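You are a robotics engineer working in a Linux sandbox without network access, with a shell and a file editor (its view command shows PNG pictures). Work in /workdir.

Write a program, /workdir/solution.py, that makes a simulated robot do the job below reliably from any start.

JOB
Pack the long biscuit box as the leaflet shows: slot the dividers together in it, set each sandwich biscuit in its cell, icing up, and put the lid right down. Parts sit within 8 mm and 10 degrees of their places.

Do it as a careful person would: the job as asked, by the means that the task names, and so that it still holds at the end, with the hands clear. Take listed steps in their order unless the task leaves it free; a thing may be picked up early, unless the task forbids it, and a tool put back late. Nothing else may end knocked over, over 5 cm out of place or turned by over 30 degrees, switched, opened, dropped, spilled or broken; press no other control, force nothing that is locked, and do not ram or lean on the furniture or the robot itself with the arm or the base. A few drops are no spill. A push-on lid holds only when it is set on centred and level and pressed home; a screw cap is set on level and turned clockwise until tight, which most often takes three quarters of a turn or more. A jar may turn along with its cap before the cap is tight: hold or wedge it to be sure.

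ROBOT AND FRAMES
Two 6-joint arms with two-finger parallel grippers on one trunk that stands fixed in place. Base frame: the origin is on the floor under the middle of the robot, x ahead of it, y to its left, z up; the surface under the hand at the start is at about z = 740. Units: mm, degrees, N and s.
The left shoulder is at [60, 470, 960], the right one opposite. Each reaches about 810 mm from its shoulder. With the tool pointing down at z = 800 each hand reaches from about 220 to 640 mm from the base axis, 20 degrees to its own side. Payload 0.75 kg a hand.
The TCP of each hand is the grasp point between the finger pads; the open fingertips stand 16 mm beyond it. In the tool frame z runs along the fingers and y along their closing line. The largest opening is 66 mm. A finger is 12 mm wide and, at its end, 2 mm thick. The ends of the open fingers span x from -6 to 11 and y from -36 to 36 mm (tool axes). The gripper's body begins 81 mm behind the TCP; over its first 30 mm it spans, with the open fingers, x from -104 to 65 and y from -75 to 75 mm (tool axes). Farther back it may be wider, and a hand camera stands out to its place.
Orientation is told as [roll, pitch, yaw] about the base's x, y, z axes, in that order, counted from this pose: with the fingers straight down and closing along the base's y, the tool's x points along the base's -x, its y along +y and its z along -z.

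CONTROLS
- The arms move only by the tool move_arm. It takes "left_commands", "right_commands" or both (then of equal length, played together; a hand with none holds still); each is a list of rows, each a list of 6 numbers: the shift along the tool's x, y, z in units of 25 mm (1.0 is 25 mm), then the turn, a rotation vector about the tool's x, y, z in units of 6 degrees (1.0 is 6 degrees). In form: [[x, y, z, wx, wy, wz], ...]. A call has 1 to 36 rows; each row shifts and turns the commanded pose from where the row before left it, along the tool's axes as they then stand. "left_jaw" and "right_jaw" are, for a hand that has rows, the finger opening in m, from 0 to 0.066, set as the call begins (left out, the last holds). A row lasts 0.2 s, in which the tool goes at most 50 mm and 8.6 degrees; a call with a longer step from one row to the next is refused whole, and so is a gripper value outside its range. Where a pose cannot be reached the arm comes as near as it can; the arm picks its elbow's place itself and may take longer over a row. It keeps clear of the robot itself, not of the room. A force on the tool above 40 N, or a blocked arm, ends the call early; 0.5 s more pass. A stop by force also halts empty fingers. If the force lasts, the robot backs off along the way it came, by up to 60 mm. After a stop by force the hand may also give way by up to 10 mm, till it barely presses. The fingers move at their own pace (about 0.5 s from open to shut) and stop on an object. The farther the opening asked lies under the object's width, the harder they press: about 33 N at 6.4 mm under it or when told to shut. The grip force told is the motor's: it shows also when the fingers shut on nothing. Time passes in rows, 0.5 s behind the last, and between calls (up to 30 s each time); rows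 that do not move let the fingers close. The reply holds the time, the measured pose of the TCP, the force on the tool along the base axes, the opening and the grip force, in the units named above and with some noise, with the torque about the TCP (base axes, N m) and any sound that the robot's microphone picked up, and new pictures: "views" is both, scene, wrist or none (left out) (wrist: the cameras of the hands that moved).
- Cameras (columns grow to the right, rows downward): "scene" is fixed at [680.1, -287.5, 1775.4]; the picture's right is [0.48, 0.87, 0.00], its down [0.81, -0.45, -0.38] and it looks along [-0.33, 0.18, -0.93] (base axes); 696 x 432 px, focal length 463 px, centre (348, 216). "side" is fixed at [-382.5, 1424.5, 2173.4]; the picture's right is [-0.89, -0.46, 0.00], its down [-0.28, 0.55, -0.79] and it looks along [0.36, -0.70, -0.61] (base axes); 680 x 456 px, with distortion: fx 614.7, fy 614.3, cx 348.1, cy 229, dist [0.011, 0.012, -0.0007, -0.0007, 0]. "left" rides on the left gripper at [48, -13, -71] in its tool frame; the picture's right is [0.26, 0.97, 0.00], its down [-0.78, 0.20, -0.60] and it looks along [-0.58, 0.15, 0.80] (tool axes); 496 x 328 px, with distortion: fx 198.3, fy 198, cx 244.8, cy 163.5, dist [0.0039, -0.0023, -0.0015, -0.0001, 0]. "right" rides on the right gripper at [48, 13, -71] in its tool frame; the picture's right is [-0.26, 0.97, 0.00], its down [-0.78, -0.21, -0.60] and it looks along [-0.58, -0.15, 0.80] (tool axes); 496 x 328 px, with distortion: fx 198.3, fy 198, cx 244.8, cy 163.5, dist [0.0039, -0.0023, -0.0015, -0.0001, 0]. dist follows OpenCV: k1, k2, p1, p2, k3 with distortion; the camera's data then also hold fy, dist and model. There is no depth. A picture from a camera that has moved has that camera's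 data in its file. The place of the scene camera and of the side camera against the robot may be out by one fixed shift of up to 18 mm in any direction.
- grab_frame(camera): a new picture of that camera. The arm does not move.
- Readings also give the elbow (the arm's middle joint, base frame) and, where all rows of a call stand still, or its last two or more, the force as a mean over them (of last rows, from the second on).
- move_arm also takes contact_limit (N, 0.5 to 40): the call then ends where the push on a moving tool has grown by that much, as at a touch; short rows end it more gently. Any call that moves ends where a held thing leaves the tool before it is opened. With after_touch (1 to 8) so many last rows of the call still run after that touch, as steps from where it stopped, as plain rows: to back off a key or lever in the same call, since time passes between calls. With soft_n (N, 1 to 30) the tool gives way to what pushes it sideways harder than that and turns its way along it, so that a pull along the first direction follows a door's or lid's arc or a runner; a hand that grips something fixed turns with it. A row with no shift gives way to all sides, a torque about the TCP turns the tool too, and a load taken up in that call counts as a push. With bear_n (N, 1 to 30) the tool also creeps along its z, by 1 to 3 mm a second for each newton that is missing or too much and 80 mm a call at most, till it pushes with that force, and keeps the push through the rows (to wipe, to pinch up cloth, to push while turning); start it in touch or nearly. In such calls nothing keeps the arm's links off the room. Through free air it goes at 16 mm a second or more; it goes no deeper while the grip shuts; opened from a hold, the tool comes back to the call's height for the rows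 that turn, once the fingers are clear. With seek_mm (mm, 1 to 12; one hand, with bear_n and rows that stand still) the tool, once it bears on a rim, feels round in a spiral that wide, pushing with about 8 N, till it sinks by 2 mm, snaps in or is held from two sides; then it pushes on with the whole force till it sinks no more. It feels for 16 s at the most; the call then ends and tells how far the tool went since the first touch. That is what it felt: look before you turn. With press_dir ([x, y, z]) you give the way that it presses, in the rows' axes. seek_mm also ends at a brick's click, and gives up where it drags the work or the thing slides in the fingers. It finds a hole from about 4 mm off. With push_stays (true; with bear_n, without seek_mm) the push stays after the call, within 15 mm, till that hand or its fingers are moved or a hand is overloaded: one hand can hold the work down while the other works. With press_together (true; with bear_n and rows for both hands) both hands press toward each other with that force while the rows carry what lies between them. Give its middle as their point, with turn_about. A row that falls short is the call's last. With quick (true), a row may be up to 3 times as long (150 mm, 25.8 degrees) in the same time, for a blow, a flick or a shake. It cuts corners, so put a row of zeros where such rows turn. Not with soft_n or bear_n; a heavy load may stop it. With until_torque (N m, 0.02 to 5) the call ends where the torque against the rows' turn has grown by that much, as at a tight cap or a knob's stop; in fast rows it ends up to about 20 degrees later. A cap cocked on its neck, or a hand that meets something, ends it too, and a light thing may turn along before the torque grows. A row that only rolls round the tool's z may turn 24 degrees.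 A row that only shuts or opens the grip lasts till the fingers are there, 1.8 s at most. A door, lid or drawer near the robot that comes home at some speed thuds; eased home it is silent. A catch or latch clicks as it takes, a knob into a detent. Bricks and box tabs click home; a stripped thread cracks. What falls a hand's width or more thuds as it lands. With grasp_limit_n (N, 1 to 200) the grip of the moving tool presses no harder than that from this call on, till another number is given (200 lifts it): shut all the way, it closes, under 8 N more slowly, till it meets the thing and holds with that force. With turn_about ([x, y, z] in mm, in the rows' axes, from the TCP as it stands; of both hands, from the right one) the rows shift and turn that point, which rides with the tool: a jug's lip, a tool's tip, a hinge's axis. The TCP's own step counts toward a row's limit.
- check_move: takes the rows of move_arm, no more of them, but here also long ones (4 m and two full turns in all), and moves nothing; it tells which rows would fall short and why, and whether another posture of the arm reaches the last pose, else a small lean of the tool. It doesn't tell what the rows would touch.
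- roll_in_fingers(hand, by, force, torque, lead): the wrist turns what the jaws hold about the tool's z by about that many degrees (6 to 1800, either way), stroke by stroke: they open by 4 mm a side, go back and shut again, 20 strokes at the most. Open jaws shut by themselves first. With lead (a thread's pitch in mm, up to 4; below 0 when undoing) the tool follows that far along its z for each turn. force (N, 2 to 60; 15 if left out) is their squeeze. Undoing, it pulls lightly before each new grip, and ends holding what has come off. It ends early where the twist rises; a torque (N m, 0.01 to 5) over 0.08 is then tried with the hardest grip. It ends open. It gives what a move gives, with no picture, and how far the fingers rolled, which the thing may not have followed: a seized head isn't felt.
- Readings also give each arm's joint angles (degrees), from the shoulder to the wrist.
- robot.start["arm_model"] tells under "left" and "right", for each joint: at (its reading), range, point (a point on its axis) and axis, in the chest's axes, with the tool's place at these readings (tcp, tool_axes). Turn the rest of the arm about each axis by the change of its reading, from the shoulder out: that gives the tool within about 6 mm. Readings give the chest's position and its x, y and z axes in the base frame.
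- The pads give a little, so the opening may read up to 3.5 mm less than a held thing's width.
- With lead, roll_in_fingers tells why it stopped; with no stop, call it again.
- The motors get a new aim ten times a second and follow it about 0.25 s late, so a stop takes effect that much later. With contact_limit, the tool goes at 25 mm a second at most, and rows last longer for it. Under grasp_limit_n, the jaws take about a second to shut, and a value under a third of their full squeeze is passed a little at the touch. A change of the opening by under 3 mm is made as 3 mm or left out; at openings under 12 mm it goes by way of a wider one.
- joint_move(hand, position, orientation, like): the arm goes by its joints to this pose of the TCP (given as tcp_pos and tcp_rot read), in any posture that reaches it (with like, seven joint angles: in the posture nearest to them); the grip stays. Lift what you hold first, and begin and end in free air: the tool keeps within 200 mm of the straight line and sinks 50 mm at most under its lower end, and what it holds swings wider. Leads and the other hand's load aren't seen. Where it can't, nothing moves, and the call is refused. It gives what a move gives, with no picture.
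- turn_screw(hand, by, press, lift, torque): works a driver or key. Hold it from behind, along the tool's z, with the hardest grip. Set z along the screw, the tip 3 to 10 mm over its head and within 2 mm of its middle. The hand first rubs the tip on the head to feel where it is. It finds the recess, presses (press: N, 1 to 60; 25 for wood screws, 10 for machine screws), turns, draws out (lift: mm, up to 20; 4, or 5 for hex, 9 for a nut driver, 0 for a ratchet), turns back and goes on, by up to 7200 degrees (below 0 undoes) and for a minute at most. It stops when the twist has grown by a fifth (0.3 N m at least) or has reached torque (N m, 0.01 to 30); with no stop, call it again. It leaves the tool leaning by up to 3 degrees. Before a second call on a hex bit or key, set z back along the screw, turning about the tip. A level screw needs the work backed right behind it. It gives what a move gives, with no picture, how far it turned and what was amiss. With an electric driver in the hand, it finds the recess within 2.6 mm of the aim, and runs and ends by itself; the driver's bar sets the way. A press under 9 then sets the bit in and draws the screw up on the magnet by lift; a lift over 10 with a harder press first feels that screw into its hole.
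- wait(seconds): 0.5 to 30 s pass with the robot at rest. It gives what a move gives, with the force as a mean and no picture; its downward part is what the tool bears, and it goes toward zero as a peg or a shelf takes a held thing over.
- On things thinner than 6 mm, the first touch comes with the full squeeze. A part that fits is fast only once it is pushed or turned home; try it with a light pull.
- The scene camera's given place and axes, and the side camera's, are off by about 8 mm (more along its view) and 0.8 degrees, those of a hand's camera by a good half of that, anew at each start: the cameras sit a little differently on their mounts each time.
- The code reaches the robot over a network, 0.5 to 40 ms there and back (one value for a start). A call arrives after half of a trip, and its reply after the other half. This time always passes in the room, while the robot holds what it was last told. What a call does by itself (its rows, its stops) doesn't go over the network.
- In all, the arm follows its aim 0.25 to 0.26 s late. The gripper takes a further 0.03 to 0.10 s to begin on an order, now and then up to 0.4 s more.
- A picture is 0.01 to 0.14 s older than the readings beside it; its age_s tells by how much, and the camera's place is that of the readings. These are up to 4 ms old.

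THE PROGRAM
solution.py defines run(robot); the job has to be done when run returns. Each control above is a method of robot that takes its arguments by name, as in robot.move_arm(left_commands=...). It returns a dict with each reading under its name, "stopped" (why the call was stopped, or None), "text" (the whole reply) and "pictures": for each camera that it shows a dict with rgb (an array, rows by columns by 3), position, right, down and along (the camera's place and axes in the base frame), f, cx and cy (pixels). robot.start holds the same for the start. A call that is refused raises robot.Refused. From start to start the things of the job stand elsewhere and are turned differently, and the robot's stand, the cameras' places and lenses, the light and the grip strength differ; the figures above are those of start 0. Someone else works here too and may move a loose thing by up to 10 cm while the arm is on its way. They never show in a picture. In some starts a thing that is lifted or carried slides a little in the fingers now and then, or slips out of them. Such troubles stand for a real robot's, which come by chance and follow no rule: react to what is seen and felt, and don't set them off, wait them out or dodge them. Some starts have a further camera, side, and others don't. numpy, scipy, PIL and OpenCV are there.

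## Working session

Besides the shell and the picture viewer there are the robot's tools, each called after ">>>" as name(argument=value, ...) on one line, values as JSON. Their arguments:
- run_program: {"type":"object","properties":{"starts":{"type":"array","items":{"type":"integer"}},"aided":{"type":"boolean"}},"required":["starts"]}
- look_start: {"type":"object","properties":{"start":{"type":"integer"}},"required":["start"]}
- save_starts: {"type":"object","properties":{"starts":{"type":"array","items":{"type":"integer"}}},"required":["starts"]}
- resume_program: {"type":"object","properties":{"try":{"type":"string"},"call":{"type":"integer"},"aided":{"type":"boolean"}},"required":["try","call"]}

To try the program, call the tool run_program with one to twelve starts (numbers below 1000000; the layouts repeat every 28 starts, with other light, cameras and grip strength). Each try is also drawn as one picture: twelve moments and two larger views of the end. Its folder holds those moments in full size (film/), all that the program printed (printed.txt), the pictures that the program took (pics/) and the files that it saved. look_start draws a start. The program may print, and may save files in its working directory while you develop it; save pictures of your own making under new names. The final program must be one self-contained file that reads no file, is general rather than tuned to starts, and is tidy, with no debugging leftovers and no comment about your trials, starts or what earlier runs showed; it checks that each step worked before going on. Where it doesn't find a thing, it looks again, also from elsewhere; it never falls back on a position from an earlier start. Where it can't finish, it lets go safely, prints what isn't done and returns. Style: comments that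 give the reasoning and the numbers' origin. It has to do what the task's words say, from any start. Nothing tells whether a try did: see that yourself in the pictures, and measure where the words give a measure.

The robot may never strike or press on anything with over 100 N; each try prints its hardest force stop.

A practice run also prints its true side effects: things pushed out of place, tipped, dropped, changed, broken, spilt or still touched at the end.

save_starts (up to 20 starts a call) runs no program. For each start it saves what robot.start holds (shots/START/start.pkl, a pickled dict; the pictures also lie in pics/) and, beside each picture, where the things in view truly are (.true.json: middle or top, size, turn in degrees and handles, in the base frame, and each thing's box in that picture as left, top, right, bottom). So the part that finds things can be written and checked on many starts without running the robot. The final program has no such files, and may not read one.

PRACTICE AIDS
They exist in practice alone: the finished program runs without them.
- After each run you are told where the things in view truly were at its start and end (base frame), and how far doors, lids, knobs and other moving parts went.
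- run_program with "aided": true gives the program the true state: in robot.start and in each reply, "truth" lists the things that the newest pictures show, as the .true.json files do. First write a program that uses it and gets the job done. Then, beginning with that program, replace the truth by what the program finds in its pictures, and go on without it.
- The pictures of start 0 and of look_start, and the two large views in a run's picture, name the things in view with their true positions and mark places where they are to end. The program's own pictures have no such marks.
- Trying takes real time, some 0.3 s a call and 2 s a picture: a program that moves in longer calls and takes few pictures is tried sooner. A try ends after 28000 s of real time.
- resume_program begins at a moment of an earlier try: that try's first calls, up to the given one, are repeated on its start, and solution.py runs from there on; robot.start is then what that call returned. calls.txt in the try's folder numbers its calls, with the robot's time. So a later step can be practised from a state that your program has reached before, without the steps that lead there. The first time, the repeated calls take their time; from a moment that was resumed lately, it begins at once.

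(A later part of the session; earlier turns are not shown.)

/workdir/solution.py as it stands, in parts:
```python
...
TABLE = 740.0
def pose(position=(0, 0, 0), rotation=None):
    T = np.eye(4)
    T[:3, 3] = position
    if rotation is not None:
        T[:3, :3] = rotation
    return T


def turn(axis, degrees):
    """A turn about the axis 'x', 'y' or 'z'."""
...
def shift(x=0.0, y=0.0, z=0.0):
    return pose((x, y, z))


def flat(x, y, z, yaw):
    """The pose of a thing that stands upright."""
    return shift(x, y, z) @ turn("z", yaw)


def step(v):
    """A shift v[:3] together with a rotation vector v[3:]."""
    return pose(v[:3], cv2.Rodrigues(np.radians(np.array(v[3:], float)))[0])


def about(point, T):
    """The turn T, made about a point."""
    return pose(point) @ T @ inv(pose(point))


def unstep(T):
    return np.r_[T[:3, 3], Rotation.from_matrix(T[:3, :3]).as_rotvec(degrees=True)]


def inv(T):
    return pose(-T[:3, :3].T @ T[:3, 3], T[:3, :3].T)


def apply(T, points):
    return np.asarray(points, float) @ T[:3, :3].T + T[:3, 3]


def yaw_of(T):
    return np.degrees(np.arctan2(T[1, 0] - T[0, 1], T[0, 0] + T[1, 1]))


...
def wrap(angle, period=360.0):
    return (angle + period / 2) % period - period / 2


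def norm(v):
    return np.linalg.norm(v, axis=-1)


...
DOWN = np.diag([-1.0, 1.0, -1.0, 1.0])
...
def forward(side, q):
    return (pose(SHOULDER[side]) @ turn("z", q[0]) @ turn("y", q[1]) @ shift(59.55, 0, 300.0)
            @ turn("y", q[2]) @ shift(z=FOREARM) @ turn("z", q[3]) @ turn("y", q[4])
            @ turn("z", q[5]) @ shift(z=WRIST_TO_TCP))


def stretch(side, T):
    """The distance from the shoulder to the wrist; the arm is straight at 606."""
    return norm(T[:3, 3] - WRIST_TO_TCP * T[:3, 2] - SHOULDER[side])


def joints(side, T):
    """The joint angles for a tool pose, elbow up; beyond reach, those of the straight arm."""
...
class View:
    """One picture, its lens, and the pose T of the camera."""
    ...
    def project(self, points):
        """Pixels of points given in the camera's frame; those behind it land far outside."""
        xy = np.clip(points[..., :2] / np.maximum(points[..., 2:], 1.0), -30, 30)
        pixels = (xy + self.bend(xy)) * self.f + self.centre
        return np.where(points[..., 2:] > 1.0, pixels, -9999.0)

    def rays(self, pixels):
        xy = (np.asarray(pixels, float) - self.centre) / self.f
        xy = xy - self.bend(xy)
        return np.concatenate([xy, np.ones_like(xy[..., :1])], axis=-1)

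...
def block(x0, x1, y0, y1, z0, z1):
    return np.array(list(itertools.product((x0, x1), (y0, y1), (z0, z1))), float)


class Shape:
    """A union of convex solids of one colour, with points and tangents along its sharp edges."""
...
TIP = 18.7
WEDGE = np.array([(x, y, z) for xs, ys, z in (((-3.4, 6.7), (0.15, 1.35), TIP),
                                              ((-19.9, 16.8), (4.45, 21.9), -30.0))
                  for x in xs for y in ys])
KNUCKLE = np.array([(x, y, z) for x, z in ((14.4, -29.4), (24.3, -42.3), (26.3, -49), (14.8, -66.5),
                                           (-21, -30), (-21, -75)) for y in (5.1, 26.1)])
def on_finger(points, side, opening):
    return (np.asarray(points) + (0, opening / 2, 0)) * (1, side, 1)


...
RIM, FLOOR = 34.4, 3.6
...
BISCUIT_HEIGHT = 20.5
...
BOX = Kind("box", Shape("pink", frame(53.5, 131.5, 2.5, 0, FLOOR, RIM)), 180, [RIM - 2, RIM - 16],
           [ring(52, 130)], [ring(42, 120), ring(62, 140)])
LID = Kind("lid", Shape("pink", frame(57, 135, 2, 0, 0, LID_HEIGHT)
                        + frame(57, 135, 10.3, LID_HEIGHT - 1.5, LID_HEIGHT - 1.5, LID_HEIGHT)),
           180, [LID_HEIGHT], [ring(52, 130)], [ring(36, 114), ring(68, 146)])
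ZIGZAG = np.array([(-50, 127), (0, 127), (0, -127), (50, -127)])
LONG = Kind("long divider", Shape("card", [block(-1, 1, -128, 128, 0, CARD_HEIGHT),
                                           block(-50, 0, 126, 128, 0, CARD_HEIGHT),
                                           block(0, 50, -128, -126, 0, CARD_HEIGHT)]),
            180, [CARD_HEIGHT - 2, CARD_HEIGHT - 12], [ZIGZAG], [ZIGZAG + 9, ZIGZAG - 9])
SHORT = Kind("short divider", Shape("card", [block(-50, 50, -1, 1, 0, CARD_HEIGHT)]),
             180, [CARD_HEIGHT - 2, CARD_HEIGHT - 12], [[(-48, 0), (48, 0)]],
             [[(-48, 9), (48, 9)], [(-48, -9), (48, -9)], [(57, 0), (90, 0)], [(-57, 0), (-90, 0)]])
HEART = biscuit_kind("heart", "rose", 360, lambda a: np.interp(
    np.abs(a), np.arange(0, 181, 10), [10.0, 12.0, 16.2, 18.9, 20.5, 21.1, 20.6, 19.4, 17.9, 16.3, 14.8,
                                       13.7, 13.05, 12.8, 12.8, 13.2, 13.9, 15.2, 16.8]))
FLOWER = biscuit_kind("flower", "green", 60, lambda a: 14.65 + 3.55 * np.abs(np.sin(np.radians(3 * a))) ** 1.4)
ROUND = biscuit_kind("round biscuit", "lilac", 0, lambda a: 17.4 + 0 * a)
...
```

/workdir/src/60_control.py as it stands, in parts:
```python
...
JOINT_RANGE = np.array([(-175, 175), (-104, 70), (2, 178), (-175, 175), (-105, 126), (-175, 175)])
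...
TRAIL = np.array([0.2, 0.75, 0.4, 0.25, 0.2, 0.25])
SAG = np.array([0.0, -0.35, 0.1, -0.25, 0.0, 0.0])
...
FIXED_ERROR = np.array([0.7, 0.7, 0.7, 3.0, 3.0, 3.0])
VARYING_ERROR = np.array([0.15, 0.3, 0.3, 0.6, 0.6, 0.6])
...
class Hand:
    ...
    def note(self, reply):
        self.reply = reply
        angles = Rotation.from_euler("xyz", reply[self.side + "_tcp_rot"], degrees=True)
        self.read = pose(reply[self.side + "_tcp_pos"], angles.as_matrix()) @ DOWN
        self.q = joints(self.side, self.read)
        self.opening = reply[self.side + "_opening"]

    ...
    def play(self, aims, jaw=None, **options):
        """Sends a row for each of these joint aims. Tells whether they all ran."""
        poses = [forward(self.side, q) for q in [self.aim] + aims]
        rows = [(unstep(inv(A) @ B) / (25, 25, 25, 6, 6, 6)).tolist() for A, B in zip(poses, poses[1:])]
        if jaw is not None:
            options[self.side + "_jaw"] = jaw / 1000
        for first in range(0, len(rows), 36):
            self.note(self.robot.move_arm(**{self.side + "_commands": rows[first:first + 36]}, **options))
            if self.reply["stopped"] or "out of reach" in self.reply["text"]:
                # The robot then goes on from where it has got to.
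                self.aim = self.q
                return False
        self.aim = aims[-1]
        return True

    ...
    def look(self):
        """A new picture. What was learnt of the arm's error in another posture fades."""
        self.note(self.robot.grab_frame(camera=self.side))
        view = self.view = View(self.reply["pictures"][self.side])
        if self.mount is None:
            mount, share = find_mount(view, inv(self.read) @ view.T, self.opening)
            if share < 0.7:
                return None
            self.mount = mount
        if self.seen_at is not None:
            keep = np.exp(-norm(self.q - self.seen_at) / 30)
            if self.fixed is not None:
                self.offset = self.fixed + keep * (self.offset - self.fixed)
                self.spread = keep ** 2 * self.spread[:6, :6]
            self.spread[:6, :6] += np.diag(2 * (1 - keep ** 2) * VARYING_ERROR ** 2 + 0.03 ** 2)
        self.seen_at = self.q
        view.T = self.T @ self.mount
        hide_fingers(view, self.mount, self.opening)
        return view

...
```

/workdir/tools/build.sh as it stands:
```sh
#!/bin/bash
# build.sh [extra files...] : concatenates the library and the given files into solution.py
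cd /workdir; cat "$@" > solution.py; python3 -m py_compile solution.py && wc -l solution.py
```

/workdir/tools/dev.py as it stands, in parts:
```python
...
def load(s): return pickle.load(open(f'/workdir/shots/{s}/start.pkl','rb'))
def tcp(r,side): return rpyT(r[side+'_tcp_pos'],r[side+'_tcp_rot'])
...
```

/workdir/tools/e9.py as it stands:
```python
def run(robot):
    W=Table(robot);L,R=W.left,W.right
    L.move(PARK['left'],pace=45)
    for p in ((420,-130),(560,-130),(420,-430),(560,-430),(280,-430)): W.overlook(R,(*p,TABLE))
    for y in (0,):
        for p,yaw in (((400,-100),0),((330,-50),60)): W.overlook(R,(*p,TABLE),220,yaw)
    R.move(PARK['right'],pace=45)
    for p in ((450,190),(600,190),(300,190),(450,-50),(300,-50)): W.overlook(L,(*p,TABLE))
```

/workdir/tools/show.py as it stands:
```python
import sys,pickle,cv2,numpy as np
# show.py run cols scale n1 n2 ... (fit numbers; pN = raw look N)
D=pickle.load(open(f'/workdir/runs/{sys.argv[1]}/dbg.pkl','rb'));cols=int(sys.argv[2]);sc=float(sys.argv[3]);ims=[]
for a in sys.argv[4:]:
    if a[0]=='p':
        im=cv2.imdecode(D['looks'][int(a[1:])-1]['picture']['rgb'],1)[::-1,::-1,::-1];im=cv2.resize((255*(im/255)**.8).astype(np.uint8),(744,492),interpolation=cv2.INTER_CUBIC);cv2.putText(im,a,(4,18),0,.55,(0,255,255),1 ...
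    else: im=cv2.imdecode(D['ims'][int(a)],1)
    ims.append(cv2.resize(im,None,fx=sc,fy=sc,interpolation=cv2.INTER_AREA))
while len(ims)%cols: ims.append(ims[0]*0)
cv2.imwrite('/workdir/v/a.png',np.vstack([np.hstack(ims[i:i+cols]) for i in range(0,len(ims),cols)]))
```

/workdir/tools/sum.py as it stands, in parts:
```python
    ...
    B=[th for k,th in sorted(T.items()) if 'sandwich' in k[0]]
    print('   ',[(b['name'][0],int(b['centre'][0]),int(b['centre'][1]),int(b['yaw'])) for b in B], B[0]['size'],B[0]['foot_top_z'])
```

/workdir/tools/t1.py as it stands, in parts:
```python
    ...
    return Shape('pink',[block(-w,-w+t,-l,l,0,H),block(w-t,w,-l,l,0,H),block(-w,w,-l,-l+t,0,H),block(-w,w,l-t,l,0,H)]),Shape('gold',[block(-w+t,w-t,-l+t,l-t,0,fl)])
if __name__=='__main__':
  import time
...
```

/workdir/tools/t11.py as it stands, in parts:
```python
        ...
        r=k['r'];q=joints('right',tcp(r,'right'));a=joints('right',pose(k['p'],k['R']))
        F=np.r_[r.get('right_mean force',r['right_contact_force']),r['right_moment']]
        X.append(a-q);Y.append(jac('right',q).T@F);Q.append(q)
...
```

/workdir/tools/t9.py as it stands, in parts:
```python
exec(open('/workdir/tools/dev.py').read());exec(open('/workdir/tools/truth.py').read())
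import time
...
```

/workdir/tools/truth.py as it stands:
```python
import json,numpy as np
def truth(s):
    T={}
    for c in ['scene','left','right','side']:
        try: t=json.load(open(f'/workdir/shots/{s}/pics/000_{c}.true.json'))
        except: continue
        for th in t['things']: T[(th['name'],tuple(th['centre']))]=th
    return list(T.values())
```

```bash
cd /workdir; python3 - <<'E'
exec(open('/workdir/tools/dev.py').read())
for s in range(28):
    r=load(s)
    for side in('left','right'):
        q=joints(side,tcp(r,side));a=np.delete(r[side+'_joint angles'],2)
        if np.abs(q-a).max()>1 or s in(1,5,7) or stretch(side,tcp(r,side))>590: print(s,side,r[side+'_tcp_pos'],r[side+'_tcp_rot'],a,q,stretch(side,tcp(r,side)).round())
P=np.array([[load(s)[k+'_tcp_pos'] for k in('left','right')] for s in range(28)]);print(P.min(0),P.max(0))
E
python3 - <<'E'
p='/workdir/src/60_control.py';t=open(p).read()
t=t.replace('''        self.note(self.robot.grab_frame(camera=self.side))
''','''        self.play([self.aim], views="wrist")
''')
t=t.replace('''        poses = [forward(self.side, q) for q in [self.aim] + aims]
        rows = [(unstep(inv(A) @ B) / (25, 25, 25, 6, 6, 6)).tolist() for A, B in zip(poses, poses[1:])]
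''','''        rows = []
        for a, b in zip([self.aim] + aims, aims):
            whole = unstep(inv(forward(self.side, a)) @ forward(self.side, b))
            parts = np.linspace(0, 1, int(max(norm(whole[:3]) / 48, norm(whole[3:]) / 8)) + 2)
            poses = [forward(self.side, a + part * (b - a)) for part in parts]
            rows += [(unstep(inv(A) @ B) / (25, 25, 25, 6, 6, 6)).tolist() for A, B in zip(poses, poses[1:])]
''')
open(p,'w').write(t)
E
cat > tools/mock.py <<'E'
"""Kinematic stand-in: python3 tools/mock.py start [seed]; runs solution.py in /workdir/runs/mock<start>"""
import sys,os,pickle,time
start=int(sys.argv[1]);seed=int(sys.argv[2]) if len(sys.argv)>2 else 0
src=open('/workdir/solution.py').read();exec(open('/workdir/tools/truth.py').read())
d=f'/workdir/runs/mock{start}';os.makedirs(d,exist_ok=True);os.chdir(d)
G={'__name__':'sol'};exec(compile(src,'solution.py','exec'),G);globals().update({k:v for k,v in G.items() if not k.startswith('__')})
rng=np.random.default_rng(seed+start)
COL=dict(pink=(220,135,150),card=(225,225,215),rose=(230,145,172),green=(130,185,150),lilac=(165,140,205),dark=(30,28,27),wood=(180,133,85),gold=(200,155,80),blue=(100,135,160),tray=(190,183,165),bake=(150,100,50),floor=(110,90,80))
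class O:
    def __init__(s,kind,T): s.kind,s.T=kind,T
def sol(colour,solids): return (colour,solids,Shape('x',solids,spacing=500).planes)
class Mock:
    class Refused(Exception): pass
    def __init__(s):
        st=pickle.load(open(f'/workdir/shots/{start}/start.pkl','rb'));T=truth(start);s.st=st;s.t=0;s.calls=0;s.pics=0
        s.obj=[]
        for t in T:
            k={'long biscuit box':BOX,'long divider':LONG,'short divider':SHORT}.get(t['name']) or {'h':HEART,'f':FLOWER,'r':ROUND}[t['name'][0]]
            s.obj.append(O(k,flat(*t['centre'][:2],t['foot_top_z'][0],t['yaw']+(0 if k is SHORT else 90))))
        s.box=[o for o in s.obj if o.kind is BOX][0];b=s.box.T
        s.obj.append(O(LID,flat(b[0,3]+rng.uniform(150,195),b[1,3]+rng.uniform(-20,20),TABLE,rng.uniform(-10,10))))
        sh=[o.T for o in s.obj if o.kind is SHORT];s.mat=flat(*np.mean([x[:2,3] for x in sh],0),TABLE,wrap(yaw_of(sh[0]),180))
        bi=[o.T for o in s.obj if o.kind in(HEART,FLOWER,ROUND)];s.tray=flat(*np.mean([x[:2,3] for x in bi],0),TABLE,yaw_of(bi[0]))
        s.edge=b[0,3]-130
        s.solids={}
        for k in(BOX,LID,LONG,SHORT):
            s.solids[k]=[(k.shape.colour,[k.shape.corners[8*i:8*i+8] for i in range(len(k.shape.planes))],k.shape.planes)]
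        s.solids[BOX].append(sol('gold',[block(-51,51,-129,129,0,FLOOR)]))
        s.solids[LID].append(sol('card',[block(-57.3,57.3,-7.5,7.5,18,19),block(-18,18,-26,26,19,30),block(-10,10,-5,5,19,33)]))
        for k in(HEART,FLOWER,ROUND): s.solids[k]=[sol('bake',[k.shape.corners*(.8,.8,.97)])]
        s.static=[(s.mat,sol('blue',[block(-200,70,-140,140,0,6)])),(s.tray,sol('tray',[block(-130,155,-105,105,0,4)]))]
        s.a={}
        for side in('left','right'):
            R=pose(st[side+'_tcp_pos'],Rotation.from_euler('xyz',st[side+'_tcp_rot'],degrees=True).as_matrix())@DOWN;v=View(st['pictures'][side]);nom=inv(R)@v.T
            s.a[side]=dict(cmd=R,q=joints(side,R),off=rng.normal(size=6)*FIXED_ERROR*.7,nom=nom,mount=nom@step(rng.normal(size=6)*(3,3,3,.3,.3,.3)),jaw=66.,held=None,rays=v.rays(np.stack(np.meshgrid(np.arange(992)/2-.25,np.arange(656)/2-.25),-1)).astype(np.float32),v=v)
        s.start=s.reply();s.start['pictures']=st['pictures'];s.hook=None
    def true(s,side): a=s.a[side];return forward(side,a['q']+a['off']+VARYING_ERROR*np.sin(a['q']/25))
    def reply(s,text='',stopped=None):
        r=dict(time=round(s.t,1),text=text,stopped=stopped,pictures={})
        for side,a in s.a.items():
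            T=forward(side,a['q']);r[side+'_tcp_pos']=T[:3,3].round(1).tolist();r[side+'_tcp_rot']=Rotation.from_matrix((T@DOWN)[:3,:3]).as_euler('xyz',degrees=True).round(1).tolist();r[side+'_opening']=a['jaw'];r[side+'_grip_force']=5.;r[side+'_contact_force']=[0,0,0]
        return r
    def render(s,side):
        s.pics+=1;a=s.a[side];v=a['v'];H=s.true(side);C=H@a['mount'];rays=a['rays'];w=rays@C[:3,:3].T.astype(np.float32)
        z=((TABLE-C[2,3])/np.minimum(w[...,2],-1e-3)).astype(np.float32);im=np.where((C[0,3]+z*w[...,0]>s.edge)[...,None],np.float32(COL['wood']),np.float32(COL['floor']))
        items=s.static+[(o.T,p) for o in s.obj for p in s.solids[o.kind]]+[(H,sol('dark',[on_finger(p,k,a['jaw']) for p in(WEDGE,KNUCKLE) for k in(1,-1)]))]
        for T,(col,solids,planes) in items:
            U=inv(C)@T;eye=inv(U)[:3,3]
            for pts,pl in zip(solids,planes):
                P=apply(U,pts)
                if P[:,2].max()<2: continue
                P[:,2]=np.maximum(P[:,2],2);px=v.project(P)*2;lo=np.clip(px.min(0)-8,0,(992,656)).astype(int);hi=np.clip(px.max(0)+8,0,(992,656)).astype(int)
                if (hi<=lo).any(): continue
                sl=np.s_[lo[1]:hi[1],lo[0]:hi[0]];rate=rays[sl]@(pl[:,:3]@U[:3,:3].T).T.astype(np.float32);rate[rate==0]=1e-9
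                t=(-(pl[:,:3]@eye+pl[:,3])).astype(np.float32)/rate;e=np.where(rate<0,t,-1e9);k=e.argmax(-1);e=e.max(-1);hit=(e<np.where(rate>0,t,1e9).min(-1))&(e>0)&(e<z[sl])
                z[sl][hit]=e[hit];im[sl][hit]=np.float32(COL[col])*(.75+.25*np.abs((pl[:,:3]@T[:3,:3].T)[:,2]))[k[hit]][:,None]
        for o in s.obj:
            if o.kind in(HEART,FLOWER,ROUND):
                P=apply(inv(C)@o.T,o.kind.shape.points)
                if P[:,2].min()<10 or o.T[:3,2]@(C[:3,3]-o.T[:3,3])<25: continue
                m=np.zeros(z.shape,np.uint8);cv2.fillPoly(m,[((v.project(P)*2+.5)*8).astype(np.int32)],1,shift=3);m=cv2.erode(m,np.ones((2,2),np.uint8))>0
                U=inv(C)@o.T;dz=(U[:3,2]@apply(U,(0,0,BISCUIT_HEIGHT)))/(rays[m]@U[:3,2]);ok=dz<z[m]+.5;mm=m.copy();mm[m]=ok;im[mm]=COL[o.kind.shape.colour];z[mm]=dz[ok]
        im=cv2.GaussianBlur(cv2.resize(im,(496,328),interpolation=cv2.INTER_AREA),(0,0),.5)+rng.normal(size=(328,496,3))*2
        N=forward(side,a['q'])@a['nom'];p=dict(s.st['pictures'][side]);p.update(rgb=im.clip(0,255).astype(np.uint8),position=N[:3,3],right=N[:3,0],down=N[:3,1],along=N[:3,2]);return p
    def grab_frame(s,camera): return dict(pictures={camera:s.render(camera) if camera in s.a else s.st['pictures'][camera]})
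    def drop(s,a):
        o=a['held'];a['held']=None;r=inv(s.box.T)@o.T;inside=(np.abs(r[:2,3])<(52,130)).all() and o is not s.box
        z=TABLE+((RIM-17 if o.kind is LID else FLOOR) if inside else 4*(np.abs(apply(inv(s.tray),o.T[:3,3])[:2]-(12,0))<(142,105)).all())
        if o.T[2,3]-z>14 or o.T[2,3]-z<-7: print('MOCK release',o.kind.name,'from',round(o.T[2,3]-z,1))
        o.T=flat(o.T[0,3],o.T[1,3],z,yaw_of(o.T))
    def move_arm(s,views=None,**k):
        s.calls+=1;text=''
        for side,a in s.a.items():
            rows=k.get(side+'_commands')
            if not rows: continue
            assert 1<=len(rows)<=36
            if side+'_jaw' in k:
                j=k[side+'_jaw']*1000;assert 0<=j<=66.001;H=s.true(side)
                if a['held'] and j>a['jaw']: s.drop(a)
                if not a['held'] and j<a['jaw']:
                    for o in s.obj:
                        U=inv(o.T)@H;pts=apply(U,[(1.7,y,TIP-3) for y in np.arange(-a['jaw']/2,a['jaw']/2,.25)]);ins=np.zeros(len(pts),bool)
                        for pl in (o.kind.shape.planes if o.kind is not LID else s.solids[LID][1][2][2:]): ins|=((pts@pl[:,:3].T+pl[:,3])<0).all(1)
                        if ins.any() and ins.sum()*.25>j:
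                            mid=pts[ins].mean(0);G=inv(U)
                            if o.kind in(LONG,SHORT,BOX): G=about((1.7,0,TIP-3),turn('z',-wrap(np.degrees(np.arctan2(G[1,0],G[0,0])),90)))@G
                            G=shift(y=-apply(G,mid)[1])@G;a['held']=o;a['grip']=G;j=ins.sum()*.25-1;break
                if not a['held'] or j>=a['jaw'] or 'grip' in a: a['jaw']=j if j>0 or not a['held'] else a['jaw']
            for n,row in enumerate(rows):
                r=np.array(row)*(25,25,25,6,6,6)
                if norm(r[:3])>50 or norm(r[3:])>8.6: raise s.Refused('row too long')
                a['cmd']=a['cmd']@step(r);aim=joints(side,a['cmd']);s.t+=.2
                if stretch(side,a['cmd'])>605.5 or (aim<JOINT_RANGE[:,0]).any() or (aim>JOINT_RANGE[:,1]).any() or np.abs(aim-a['q']).max()>60:
                    text='out of reach';print('MOCK out of reach',side,aim,a['q']);a['cmd']=forward(side,a['q']);break
                w=TRAIL*np.abs(1+.2*rng.normal(size=6));a['q']=np.clip(a['q'],aim-SAG-w,aim-SAG+w)
                H=s.true(side)
                if a['held']:
                    o=a['held'];old=o.T;o.T=H@a['grip']
                    if o is s.box:
                        for p in s.obj:
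                            if p is not o and (np.abs((inv(old)@p.T)[:2,3])<(52,130)).all(): p.T=o.T@inv(old)@p.T
                low=apply(H,[(0,0,TIP),(65,75,-81),(65,-75,-81),(-104,75,-81),(-104,-75,-81)])[:,2]
                if low[0]<TABLE or low[1:].min()<TABLE+RIM: print('MOCK low',side,low)
                if norm(s.true('left')[:3,3]-s.true('right')[:3,3])<200 and s.calls>2: print('MOCK hands close')
            s.t+=.5
        if s.hook: s.hook(s)
        r=s.reply(text)
        if views: r['pictures']={side:s.render(side) for side in s.a if k.get(side+'_commands')}
        return r
m=Mock();t0=time.time()
if len(sys.argv)>3: exec(open(sys.argv[3]).read())
G['run'](m)
B=inv(m.box.T);out=[]
for o in m.obj:
    r=B@o.T
    if o is not m.box: out.append(f"{o.kind.name[:2]}({r[0,3]:.0f},{r[1,3]:.0f},{wrap(yaw_of(r),o.kind.period or 1e-6):.0f})" if (np.abs(r[:2,3])<(52,130)).all() else o.kind.name[:2]+'-')
print(f'mock {start}: t={m.t:.0f} calls={m.calls} pics={m.pics} real={time.time()-t0:.0f}',' '.join(out))
E
tools/build.sh src/[1-7]*.py tools/e9.py tools/debug.py; python3 tools/mock.py 1; cat runs/mock1/log.txt
```

```text
0 left [335.5, 109.9, 990.5] [1.0, 0.8, -0.2] [52.6 20.2 75.6  0.  85.5 52.3] [-52.57  20.19  75.69  -0.02  85.4  -52.36] 512.0
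1 left [360.5, 326.6, 1004.9] [0.5, 1.0, -0.1] [ 25.6  -3.2 104.3  -0.1  80.   25.4] [-25.52  -3.23 104.42   0.02  79.93 -25.42] 416.0
1 right [280.1, -68.2, 1071.9] [-1.1, 0.6, 0.3] [ 61.3  22.   57.4   0.  101.9  61. ] [ 61.29  22.04  57.22  -0.01 101.99  60.98] 558.0
2 left [368.4, 197.3, 1018.8] [0.9, 0.9, -0.2] [41.5 11.3 83.3  0.  86.7 41.3] [-41.52  11.28  83.31   0.08  86.68 -41.32] 490.0
3 left [365.3, 202.9, 1009.9] [0.8, 0.8, -0.3] [41.2 10.2 86.5  0.  84.5 40.9] [-41.22  10.18  86.54   0.08  84.41 -40.92] 480.0
4 left [419.2, 297.5, 1040.2] [0.5, 1.0, -0.1] [25.6  8.4 83.1  0.  89.7 25.5] [-25.66   8.35  83.22   0.02  89.55 -25.56] 490.0
5 left [341.9, 695.5, 972.1] [-0.8, 1.3, 0.0] [-38.5   3.6 102.6  -0.2  75.3 -38.5] [ 38.56   3.59 102.64   0.19  75.29  38.5 ] 423.0
5 right [321.9, -145.6, 1051.8] [-0.9, 0.8, 0.3] [51.1 12.1 75.8  0.1 93.2 50.7] [51.06 12.14 75.8   0.05 93.26 50.76] 512.0
6 left [364.9, 203.4, 1009.3] [0.8, 0.9, -0.1] [41.2 10.2 86.7  0.  84.4 41. ] [-41.17  10.12  86.73   0.01  84.35 -41.07] 479.0
7 left [272.8, 98.7, 1061.5] [1.1, 0.7, -0.1] [60.2 14.6 70.4  0.1 96.3 60. ] [-60.16  14.68  70.32  -0.06  96.3  -60.05] 527.0
7 right [423.4, -256.3, 1017.9] [-0.7, 1.0, 0.3] [30.5 13.2 80.8 -0.1 87.3 30.2] [30.51 13.21 80.76 -0.1  87.24 30.21] 498.0
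8 left [354.2, 222.2, 998.5] [0.8, 0.9, -0.1] [40.1  6.7 93.5  0.  81.1 40. ] [-40.12   6.58  93.58   0.03  81.04 -40.02] 456.0
9 left [274.2, 91.8, 1062.1] [1.1, 0.7, -0.2] [60.4 16.2 68.1  0.1 97.1 60.2] [-60.45  16.17  68.04  -0.06  97.1  -60.25] 533.0
10 left [329.7, 127.8, 1009.3] [1.1, 0.8, -0.2] [51.8 16.3 77.9  0.  87.1 51.5] [-51.78  16.28  77.97   0.06  87.11 -51.58] 506.0
11 left [336.7, 106.1, 1008.5] [1.0, 0.8, -0.2] [52.7 20.7 71.4  0.1 89.1 52.5] [-52.74  20.72  71.44  -0.03  89.12 -52.53] 524.0
12 left [272.4, 101.0, 1059.4] [1.0, 0.6, -0.1] [60.1 14.1 71.6  0.  95.5 60. ] [-60.07  14.07  71.61  -0.02  95.49 -59.96] 524.0
13 left [341.1, 94.7, 1012.4] [1.1, 0.8, -0.1] [53.2 23.3 66.6  0.  91.5 53. ] [-53.18  23.36  66.57   0.02  91.43 -53.07] 537.0
14 left [429.5, 359.4, 1046.1] [0.4, 1.1, 0.0] [16.7  5.9 85.3  0.  90.  16.7] [-16.7    5.85  85.39   0.07  89.93 -16.7 ] 483.0
15 left [343.3, 82.3, 976.5] [1.1, 0.9, -0.1] [53.8 26.3 68.8  0.1 86.4 53.6] [-53.81  26.29  68.74  -0.07  86.38 -53.7 ] 531.0
16 left [339.9, 95.8, 995.2] [1.1, 0.8, -0.2] [53.2 23.2 70.2  0.  87.9 52.9] [-53.21  23.12  70.24   0.02  88.   -53.01] 527.0
17 left [372.3, 296.8, 1010.1] [0.6, 0.9, -0.1] [29.1  1.1 98.3 -0.1 81.8 28.9] [-29.06   1.02  98.38   0.09  81.67 -28.97] 439.0
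18 left [341.4, 241.3, 1008.9] [0.7, 0.9, -0.1] [39.1  2.2 97.2  0.  81.8 38.9] [-39.09   2.12  97.27  -0.02  81.75 -38.98] 443.0
19 left [331.2, 123.3, 980.6] [1.0, 0.8, -0.2] [52.  17.8 81.3  0.  82.2 51.7] [-51.96  17.79  81.25  -0.01  82.25 -51.75] 496.0
20 left [265.8, 117.3, 1077.2] [1.1, 0.6, -0.1] [59.8 10.8 72.8  0.  97.6 59.6] [-59.76  10.77  72.84   0.04  97.64 -59.64] 520.0
21 left [344.2, 238.5, 1043.0] [0.8, 0.8, -0.2] [39.2  2.2 90.6 -0.1 88.4 38.9] [-39.23   2.17  90.66   0.12  88.3  -39.03] 466.0
22 left [326.8, 261.7, 1071.7] [0.7, 0.8, -0.1] [38.  -3.2 91.6  0.  92.8 37.9] [-38.02  -3.28  91.64   0.06  92.69 -37.91] 463.0
23 left [280.8, 69.3, 1050.1] [1.2, 0.7, -0.2] [61.1 21.1 62.9  0.1 97.3 60.9] [-61.13  21.2   62.73  -0.03  97.45 -60.93] 546.0
24 left [388.3, 243.6, 995.8] [0.7, 1.0, -0.1] [34.6  9.4 90.4  0.  81.5 34.4] [-34.6    9.33  90.43   0.01  81.47 -34.49] 467.0
25 left [260.9, 126.8, 1080.8] [1.0, 0.5, -0.1] [59.7  8.6 75.2  0.  97.4 59.5] [-59.69   8.52  75.22   0.08  97.37 -59.58] 514.0
26 left [374.6, 184.7, 1012.6] [0.8, 0.9, -0.2] [42.2 13.9 80.7  0.1 86.6 42. ] [-42.2   13.91  80.79  -0.01  86.51 -41.99] 498.0
27 left [327.8, 132.9, 1026.2] [0.9, 0.7, -0.2] [51.5 14.9 76.7  0.  89.5 51.3] [-51.54  14.89  76.77   0.02  89.48 -51.34] 509.0
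[[ 260.9   69.3  972.1]
 [ 262.9 -256.3  950.2]] [[ 429.5  695.5 1080.8]
 [ 423.4  -28.9 1077.9]]
884 solution.py
mock 1: t=38 calls=26 pics=12 real=3 lo- sh- sh- sh- sh- he- fl- ro- he- fl- fl- he- ro- fl- he- li-
look 1 right t=4.1 open 66.0 [394.9 -130.7 939.6] yaw 0.10 tilt -0.20 0.20
look 2 right t=6.5 open 66.0 [503.4 -145.1 931.8] yaw 14.89 tilt -0.10 -9.90
look 3 right t=9.5 open 66.0 [396.7 -430.0 943.1] yaw -0.10 tilt 0.10 -0.40
look 4 right t=11.9 open 66.0 [535.1 -429.7 941.5] yaw 0.10 tilt -0.00 0.10
look 5 right t=14.9 open 66.0 [255.6 -429.6 942.0] yaw -0.20 tilt 0.10 -0.10
look 6 right t=18.3 open 66.0 [393.8 -99.9 861.3] yaw 0.10 tilt -0.20 0.20
look 7 right t=21.9 open 66.0 [327.7 -55.1 864.0] yaw 59.80 tilt 0.10 -0.00
look 8 left t=27.6 open 66.0 [425.2 189.8 941.7] yaw -0.10 tilt 0.00 0.00
look 9 left t=29.8 open 66.0 [543.3 205.6 934.2] yaw -14.90 tilt -0.00 -10.10
look 10 left t=32.8 open 66.0 [274.6 189.5 942.6] yaw -0.10 tilt -0.20 -0.10
look 11 left t=35.6 open 66.0 [362.7 -25.4 918.2] yaw -14.85 tilt 0.29 -19.90
look 12 left t=37.8 open 66.0 [242.4 -34.3 936.5] yaw -14.92 tilt -0.20 -10.10
```

>>> run_program(starts=[1,9,19])

```text
start 1: the program ran to its end; ended at 40 s after 26 calls; force stops 0; side effects: none; picture: runs/015_start1/film.png
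truly, at the start (base frame, mm): long biscuit box middle [410.0, -16.0, 757.0], turned -71.0 degrees; long divider middle [389.0, -333.0, 759.0], turned -101.0 degrees; short divider middle [531.0, -284.0, 759.0], turned -11.0 degrees; short divider middle [521.0, -333.0, 759.0], turned -11.0 degrees; short divider middle [512.0, -382.0, 759.0], turned -11.0 degrees; short divider middle [502.0, -431.0, 759.0], turned -11.0 degrees; heart sandwich biscuit middle [460.0, 229.0, 754.0], turned -90.0 degrees; flower sandwich biscuit middle [395.0, 361.0, 754.0], turned -90.0 degrees; round sandwich biscuit middle [592.0, 294.0, 754.0], turned -90.0 degrees; heart sandwich biscuit middle [461.0, 361.0, 754.0], turned -90.0 degrees; flower sandwich biscuit middle [526.0, 228.0, 754.0], turned -90.0 degrees; flower sandwich biscuit middle [394.0, 295.0, 754.0], turned -90.0 degrees; heart sandwich biscuit middle [527.0, 361.0, 754.0], turned -90.0 degrees; round sandwich biscuit middle [592.0, 228.0, 754.0], turned -90.0 degrees; flower sandwich biscuit middle [460.0, 295.0, 754.0], turned -90.0 degrees; heart sandwich biscuit middle [394.0, 229.0, 754.0], turned -90.0 degrees
truly, at the end (base frame, mm): long biscuit box middle [410.0, -16.0, 757.0], turned -71.0 degrees; long divider middle [389.0, -333.0, 759.0], turned -101.0 degrees; short divider middle [531.0, -284.0, 759.0], turned -11.0 degrees; short divider middle [521.0, -333.0, 759.0], turned -11.0 degrees; short divider middle [512.0, -382.0, 759.0], turned -11.0 degrees; short divider middle [502.0, -431.0, 759.0], turned -11.0 degrees; heart sandwich biscuit middle [460.0, 229.0, 754.0], turned -90.0 degrees; flower sandwich biscuit middle [395.0, 361.0, 754.0], turned -90.0 degrees; round sandwich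 biscuit middle [592.0, 294.0, 754.0], turned -90.0 degrees; heart sandwich biscuit middle [461.0, 361.0, 754.0], turned -90.0 degrees; flower sandwich biscuit middle [526.0, 228.0, 754.0], turned -90.0 degrees; flower sandwich biscuit middle [394.0, 295.0, 754.0], turned -90.0 degrees; heart sandwich biscuit middle [527.0, 361.0, 754.0], turned -90.0 degrees; round sandwich biscuit middle [592.0, 228.0, 754.0], turned -90.0 degrees; flower sandwich biscuit middle [460.0, 295.0, 754.0], turned -90.0 degrees; heart sandwich biscuit middle [394.0, 229.0, 754.0], turned -90.0 degrees

start 9: the program ran to its end; ended at 40 s after 26 calls; force stops 0; side effects: none; picture: runs/015_start9/film.png
truly, at the start (base frame, mm): long biscuit box middle [473.0, -119.0, 757.0], turned -99.0 degrees; long divider middle [443.0, -420.0, 759.0], turned -104.0 degrees; short divider middle [598.0, -411.0, 759.0], turned -24.0 degrees; short divider middle [578.0, -457.0, 759.0], turned -24.0 degrees; short divider middle [558.0, -503.0, 759.0], turned -24.0 degrees; short divider middle [538.0, -549.0, 759.0], turned -24.0 degrees; heart sandwich biscuit middle [522.0, 114.0, 754.0], turned -82.0 degrees; flower sandwich biscuit middle [438.0, 235.0, 754.0], turned -82.0 degrees; round sandwich biscuit middle [644.0, 197.0, 754.0], turned -82.0 degrees; heart sandwich biscuit middle [504.0, 244.0, 754.0], turned -82.0 degrees; flower sandwich biscuit middle [587.0, 122.0, 754.0], turned -82.0 degrees; flower sandwich biscuit middle [447.0, 170.0, 754.0], turned -82.0 degrees; heart sandwich biscuit middle [569.0, 253.0, 754.0], turned -82.0 degrees; round sandwich biscuit middle [652.0, 131.0, 754.0], turned -82.0 degrees; flower sandwich biscuit middle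 [513.0, 179.0, 754.0], turned -82.0 degrees; heart sandwich biscuit middle [456.0, 105.0, 754.0], turned -82.0 degrees
truly, at the end (base frame, mm): long biscuit box middle [473.0, -119.0, 757.0], turned -99.0 degrees; long divider middle [443.0, -420.0, 759.0], turned -104.0 degrees; short divider middle [598.0, -411.0, 759.0], turned -24.0 degrees; short divider middle [578.0, -457.0, 759.0], turned -24.0 degrees; short divider middle [558.0, -503.0, 759.0], turned -24.0 degrees; short divider middle [538.0, -549.0, 759.0], turned -24.0 degrees; heart sandwich biscuit middle [522.0, 114.0, 754.0], turned -82.0 degrees; flower sandwich biscuit middle [438.0, 235.0, 754.0], turned -82.0 degrees; round sandwich biscuit middle [644.0, 197.0, 754.0], turned -82.0 degrees; heart sandwich biscuit middle [504.0, 244.0, 754.0], turned -82.0 degrees; flower sandwich biscuit middle [587.0, 122.0, 754.0], turned -82.0 degrees; flower sandwich biscuit middle [447.0, 170.0, 754.0], turned -82.0 degrees; heart sandwich biscuit middle [569.0, 253.0, 754.0], turned -82.0 degrees; round sandwich biscuit middle [652.0, 131.0, 754.0], turned -82.0 degrees; flower sandwich biscuit middle [513.0, 179.0, 754.0], turned -82.0 degrees; heart sandwich biscuit middle [456.0, 105.0, 754.0], turned -82.0 degrees

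start 19: the program ran to its end; ended at 40 s after 26 calls; force stops 0; side effects: none; picture: runs/015_start19/film.png
truly, at the start (base frame, mm): long biscuit box middle [332.0, -125.0, 757.0], turned -90.0 degrees; long divider middle [260.0, -418.0, 759.0], turned 62.0 degrees; short divider middle [425.0, -389.0, 759.0], turned -13.0 degrees; short divider middle [413.0, -438.0, 759.0], turned -13.0 degrees; short divider middle [402.0, -486.0, 759.0], turned -13.0 degrees; short divider middle [390.0, -535.0, 759.0], turned -13.0 degrees; heart sandwich biscuit middle [348.0, 102.0, 754.0], turned -85.0 degrees; flower sandwich biscuit middle [271.0, 227.0, 754.0], turned -85.0 degrees; round sandwich biscuit middle [474.0, 179.0, 754.0], turned -85.0 degrees; heart sandwich biscuit middle [336.0, 233.0, 754.0], turned -85.0 degrees; flower sandwich biscuit middle [414.0, 108.0, 754.0], turned -85.0 degrees; flower sandwich biscuit middle [277.0, 161.0, 754.0], turned -85.0 degrees; heart sandwich biscuit middle [402.0, 239.0, 754.0], turned -85.0 degrees; round sandwich biscuit middle [480.0, 114.0, 754.0], turned -85.0 degrees; flower sandwich biscuit middle [342.0, 167.0, 754.0], turned -85.0 degrees; heart sandwich biscuit middle [283.0, 96.0, 754.0], turned -85.0 degrees
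truly, at the end (base frame, mm): long biscuit box middle [332.0, -125.0, 757.0], turned -90.0 degrees; long divider middle [260.0, -418.0, 759.0], turned 62.0 degrees; short divider middle [425.0, -389.0, 759.0], turned -13.0 degrees; short divider middle [413.0, -438.0, 759.0], turned -13.0 degrees; short divider middle [402.0, -486.0, 759.0], turned -13.0 degrees; short divider middle [390.0, -535.0, 759.0], turned -13.0 degrees; heart sandwich biscuit middle [348.0, 102.0, 754.0], turned -85.0 degrees; flower sandwich biscuit middle [271.0, 227.0, 754.0], turned -85.0 degrees; round sandwich biscuit middle [474.0, 179.0, 754.0], turned -85.0 degrees; heart sandwich biscuit middle [336.0, 233.0, 754.0], turned -85.0 degrees; flower sandwich biscuit middle [414.0, 108.0, 754.0], turned -85.0 degrees; flower sandwich biscuit middle [277.0, 161.0, 754.0], turned -85.0 degrees; heart sandwich biscuit middle [402.0, 239.0, 754.0], turned -85.0 degrees; round sandwich biscuit middle [480.0, 114.0, 754.0], turned -85.0 degrees; flower sandwich biscuit middle [342.0, 167.0, 754.0], turned -85.0 degrees; heart sandwich biscuit middle [283.0, 96.0, 754.0], turned -85.0 degrees
```

```bash
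cd /workdir; ls runs | tail -4; cat runs/015_start1/log.txt | head -20; python3 tools/show.py 015_start1 3 0.62 p1 p2 p3 p4 p5 p6 p7 p8 p9 p10 p11 p12
```

```text
015_start1
015_start19
015_start9
mock1
look 1 right t=4.2 open 65.9 [395.1 -130.1 941.7] yaw 0.10 tilt 0.20 0.10
look 2 right t=6.6 open 65.9 [500.9 -145.1 930.7] yaw 14.89 tilt -0.10 -9.40
look 3 right t=9.7 open 65.9 [394.5 -428.7 943.0] yaw 0.30 tilt 1.10 -0.30
look 4 right t=12.2 open 65.9 [533.5 -429.1 936.7] yaw -0.50 tilt 0.00 0.70
look 5 right t=15.2 open 65.9 [257.2 -431.5 944.7] yaw 0.10 tilt -0.00 -1.10
look 6 right t=18.7 open 65.9 [396.0 -99.0 863.9] yaw -0.20 tilt -0.70 -0.60
look 7 right t=22.6 open 65.9 [327.9 -54.8 859.0] yaw 60.20 tilt -0.20 0.30
look 8 left t=28.8 open 65.9 [426.2 193.2 937.9] yaw 0.40 tilt 0.70 0.50
look 9 left t=31.4 open 65.9 [541.9 201.7 933.5] yaw -14.95 tilt -0.59 -10.00
look 10 left t=34.4 open 65.9 [275.5 191.3 940.4] yaw 0.20 tilt 0.20 -0.20
look 11 left t=37.3 open 65.9 [362.0 -25.8 918.9] yaw -15.28 tilt 0.67 -19.80
look 12 left t=39.6 open 65.9 [243.3 -34.6 926.1] yaw -15.33 tilt 0.79 -10.00
```

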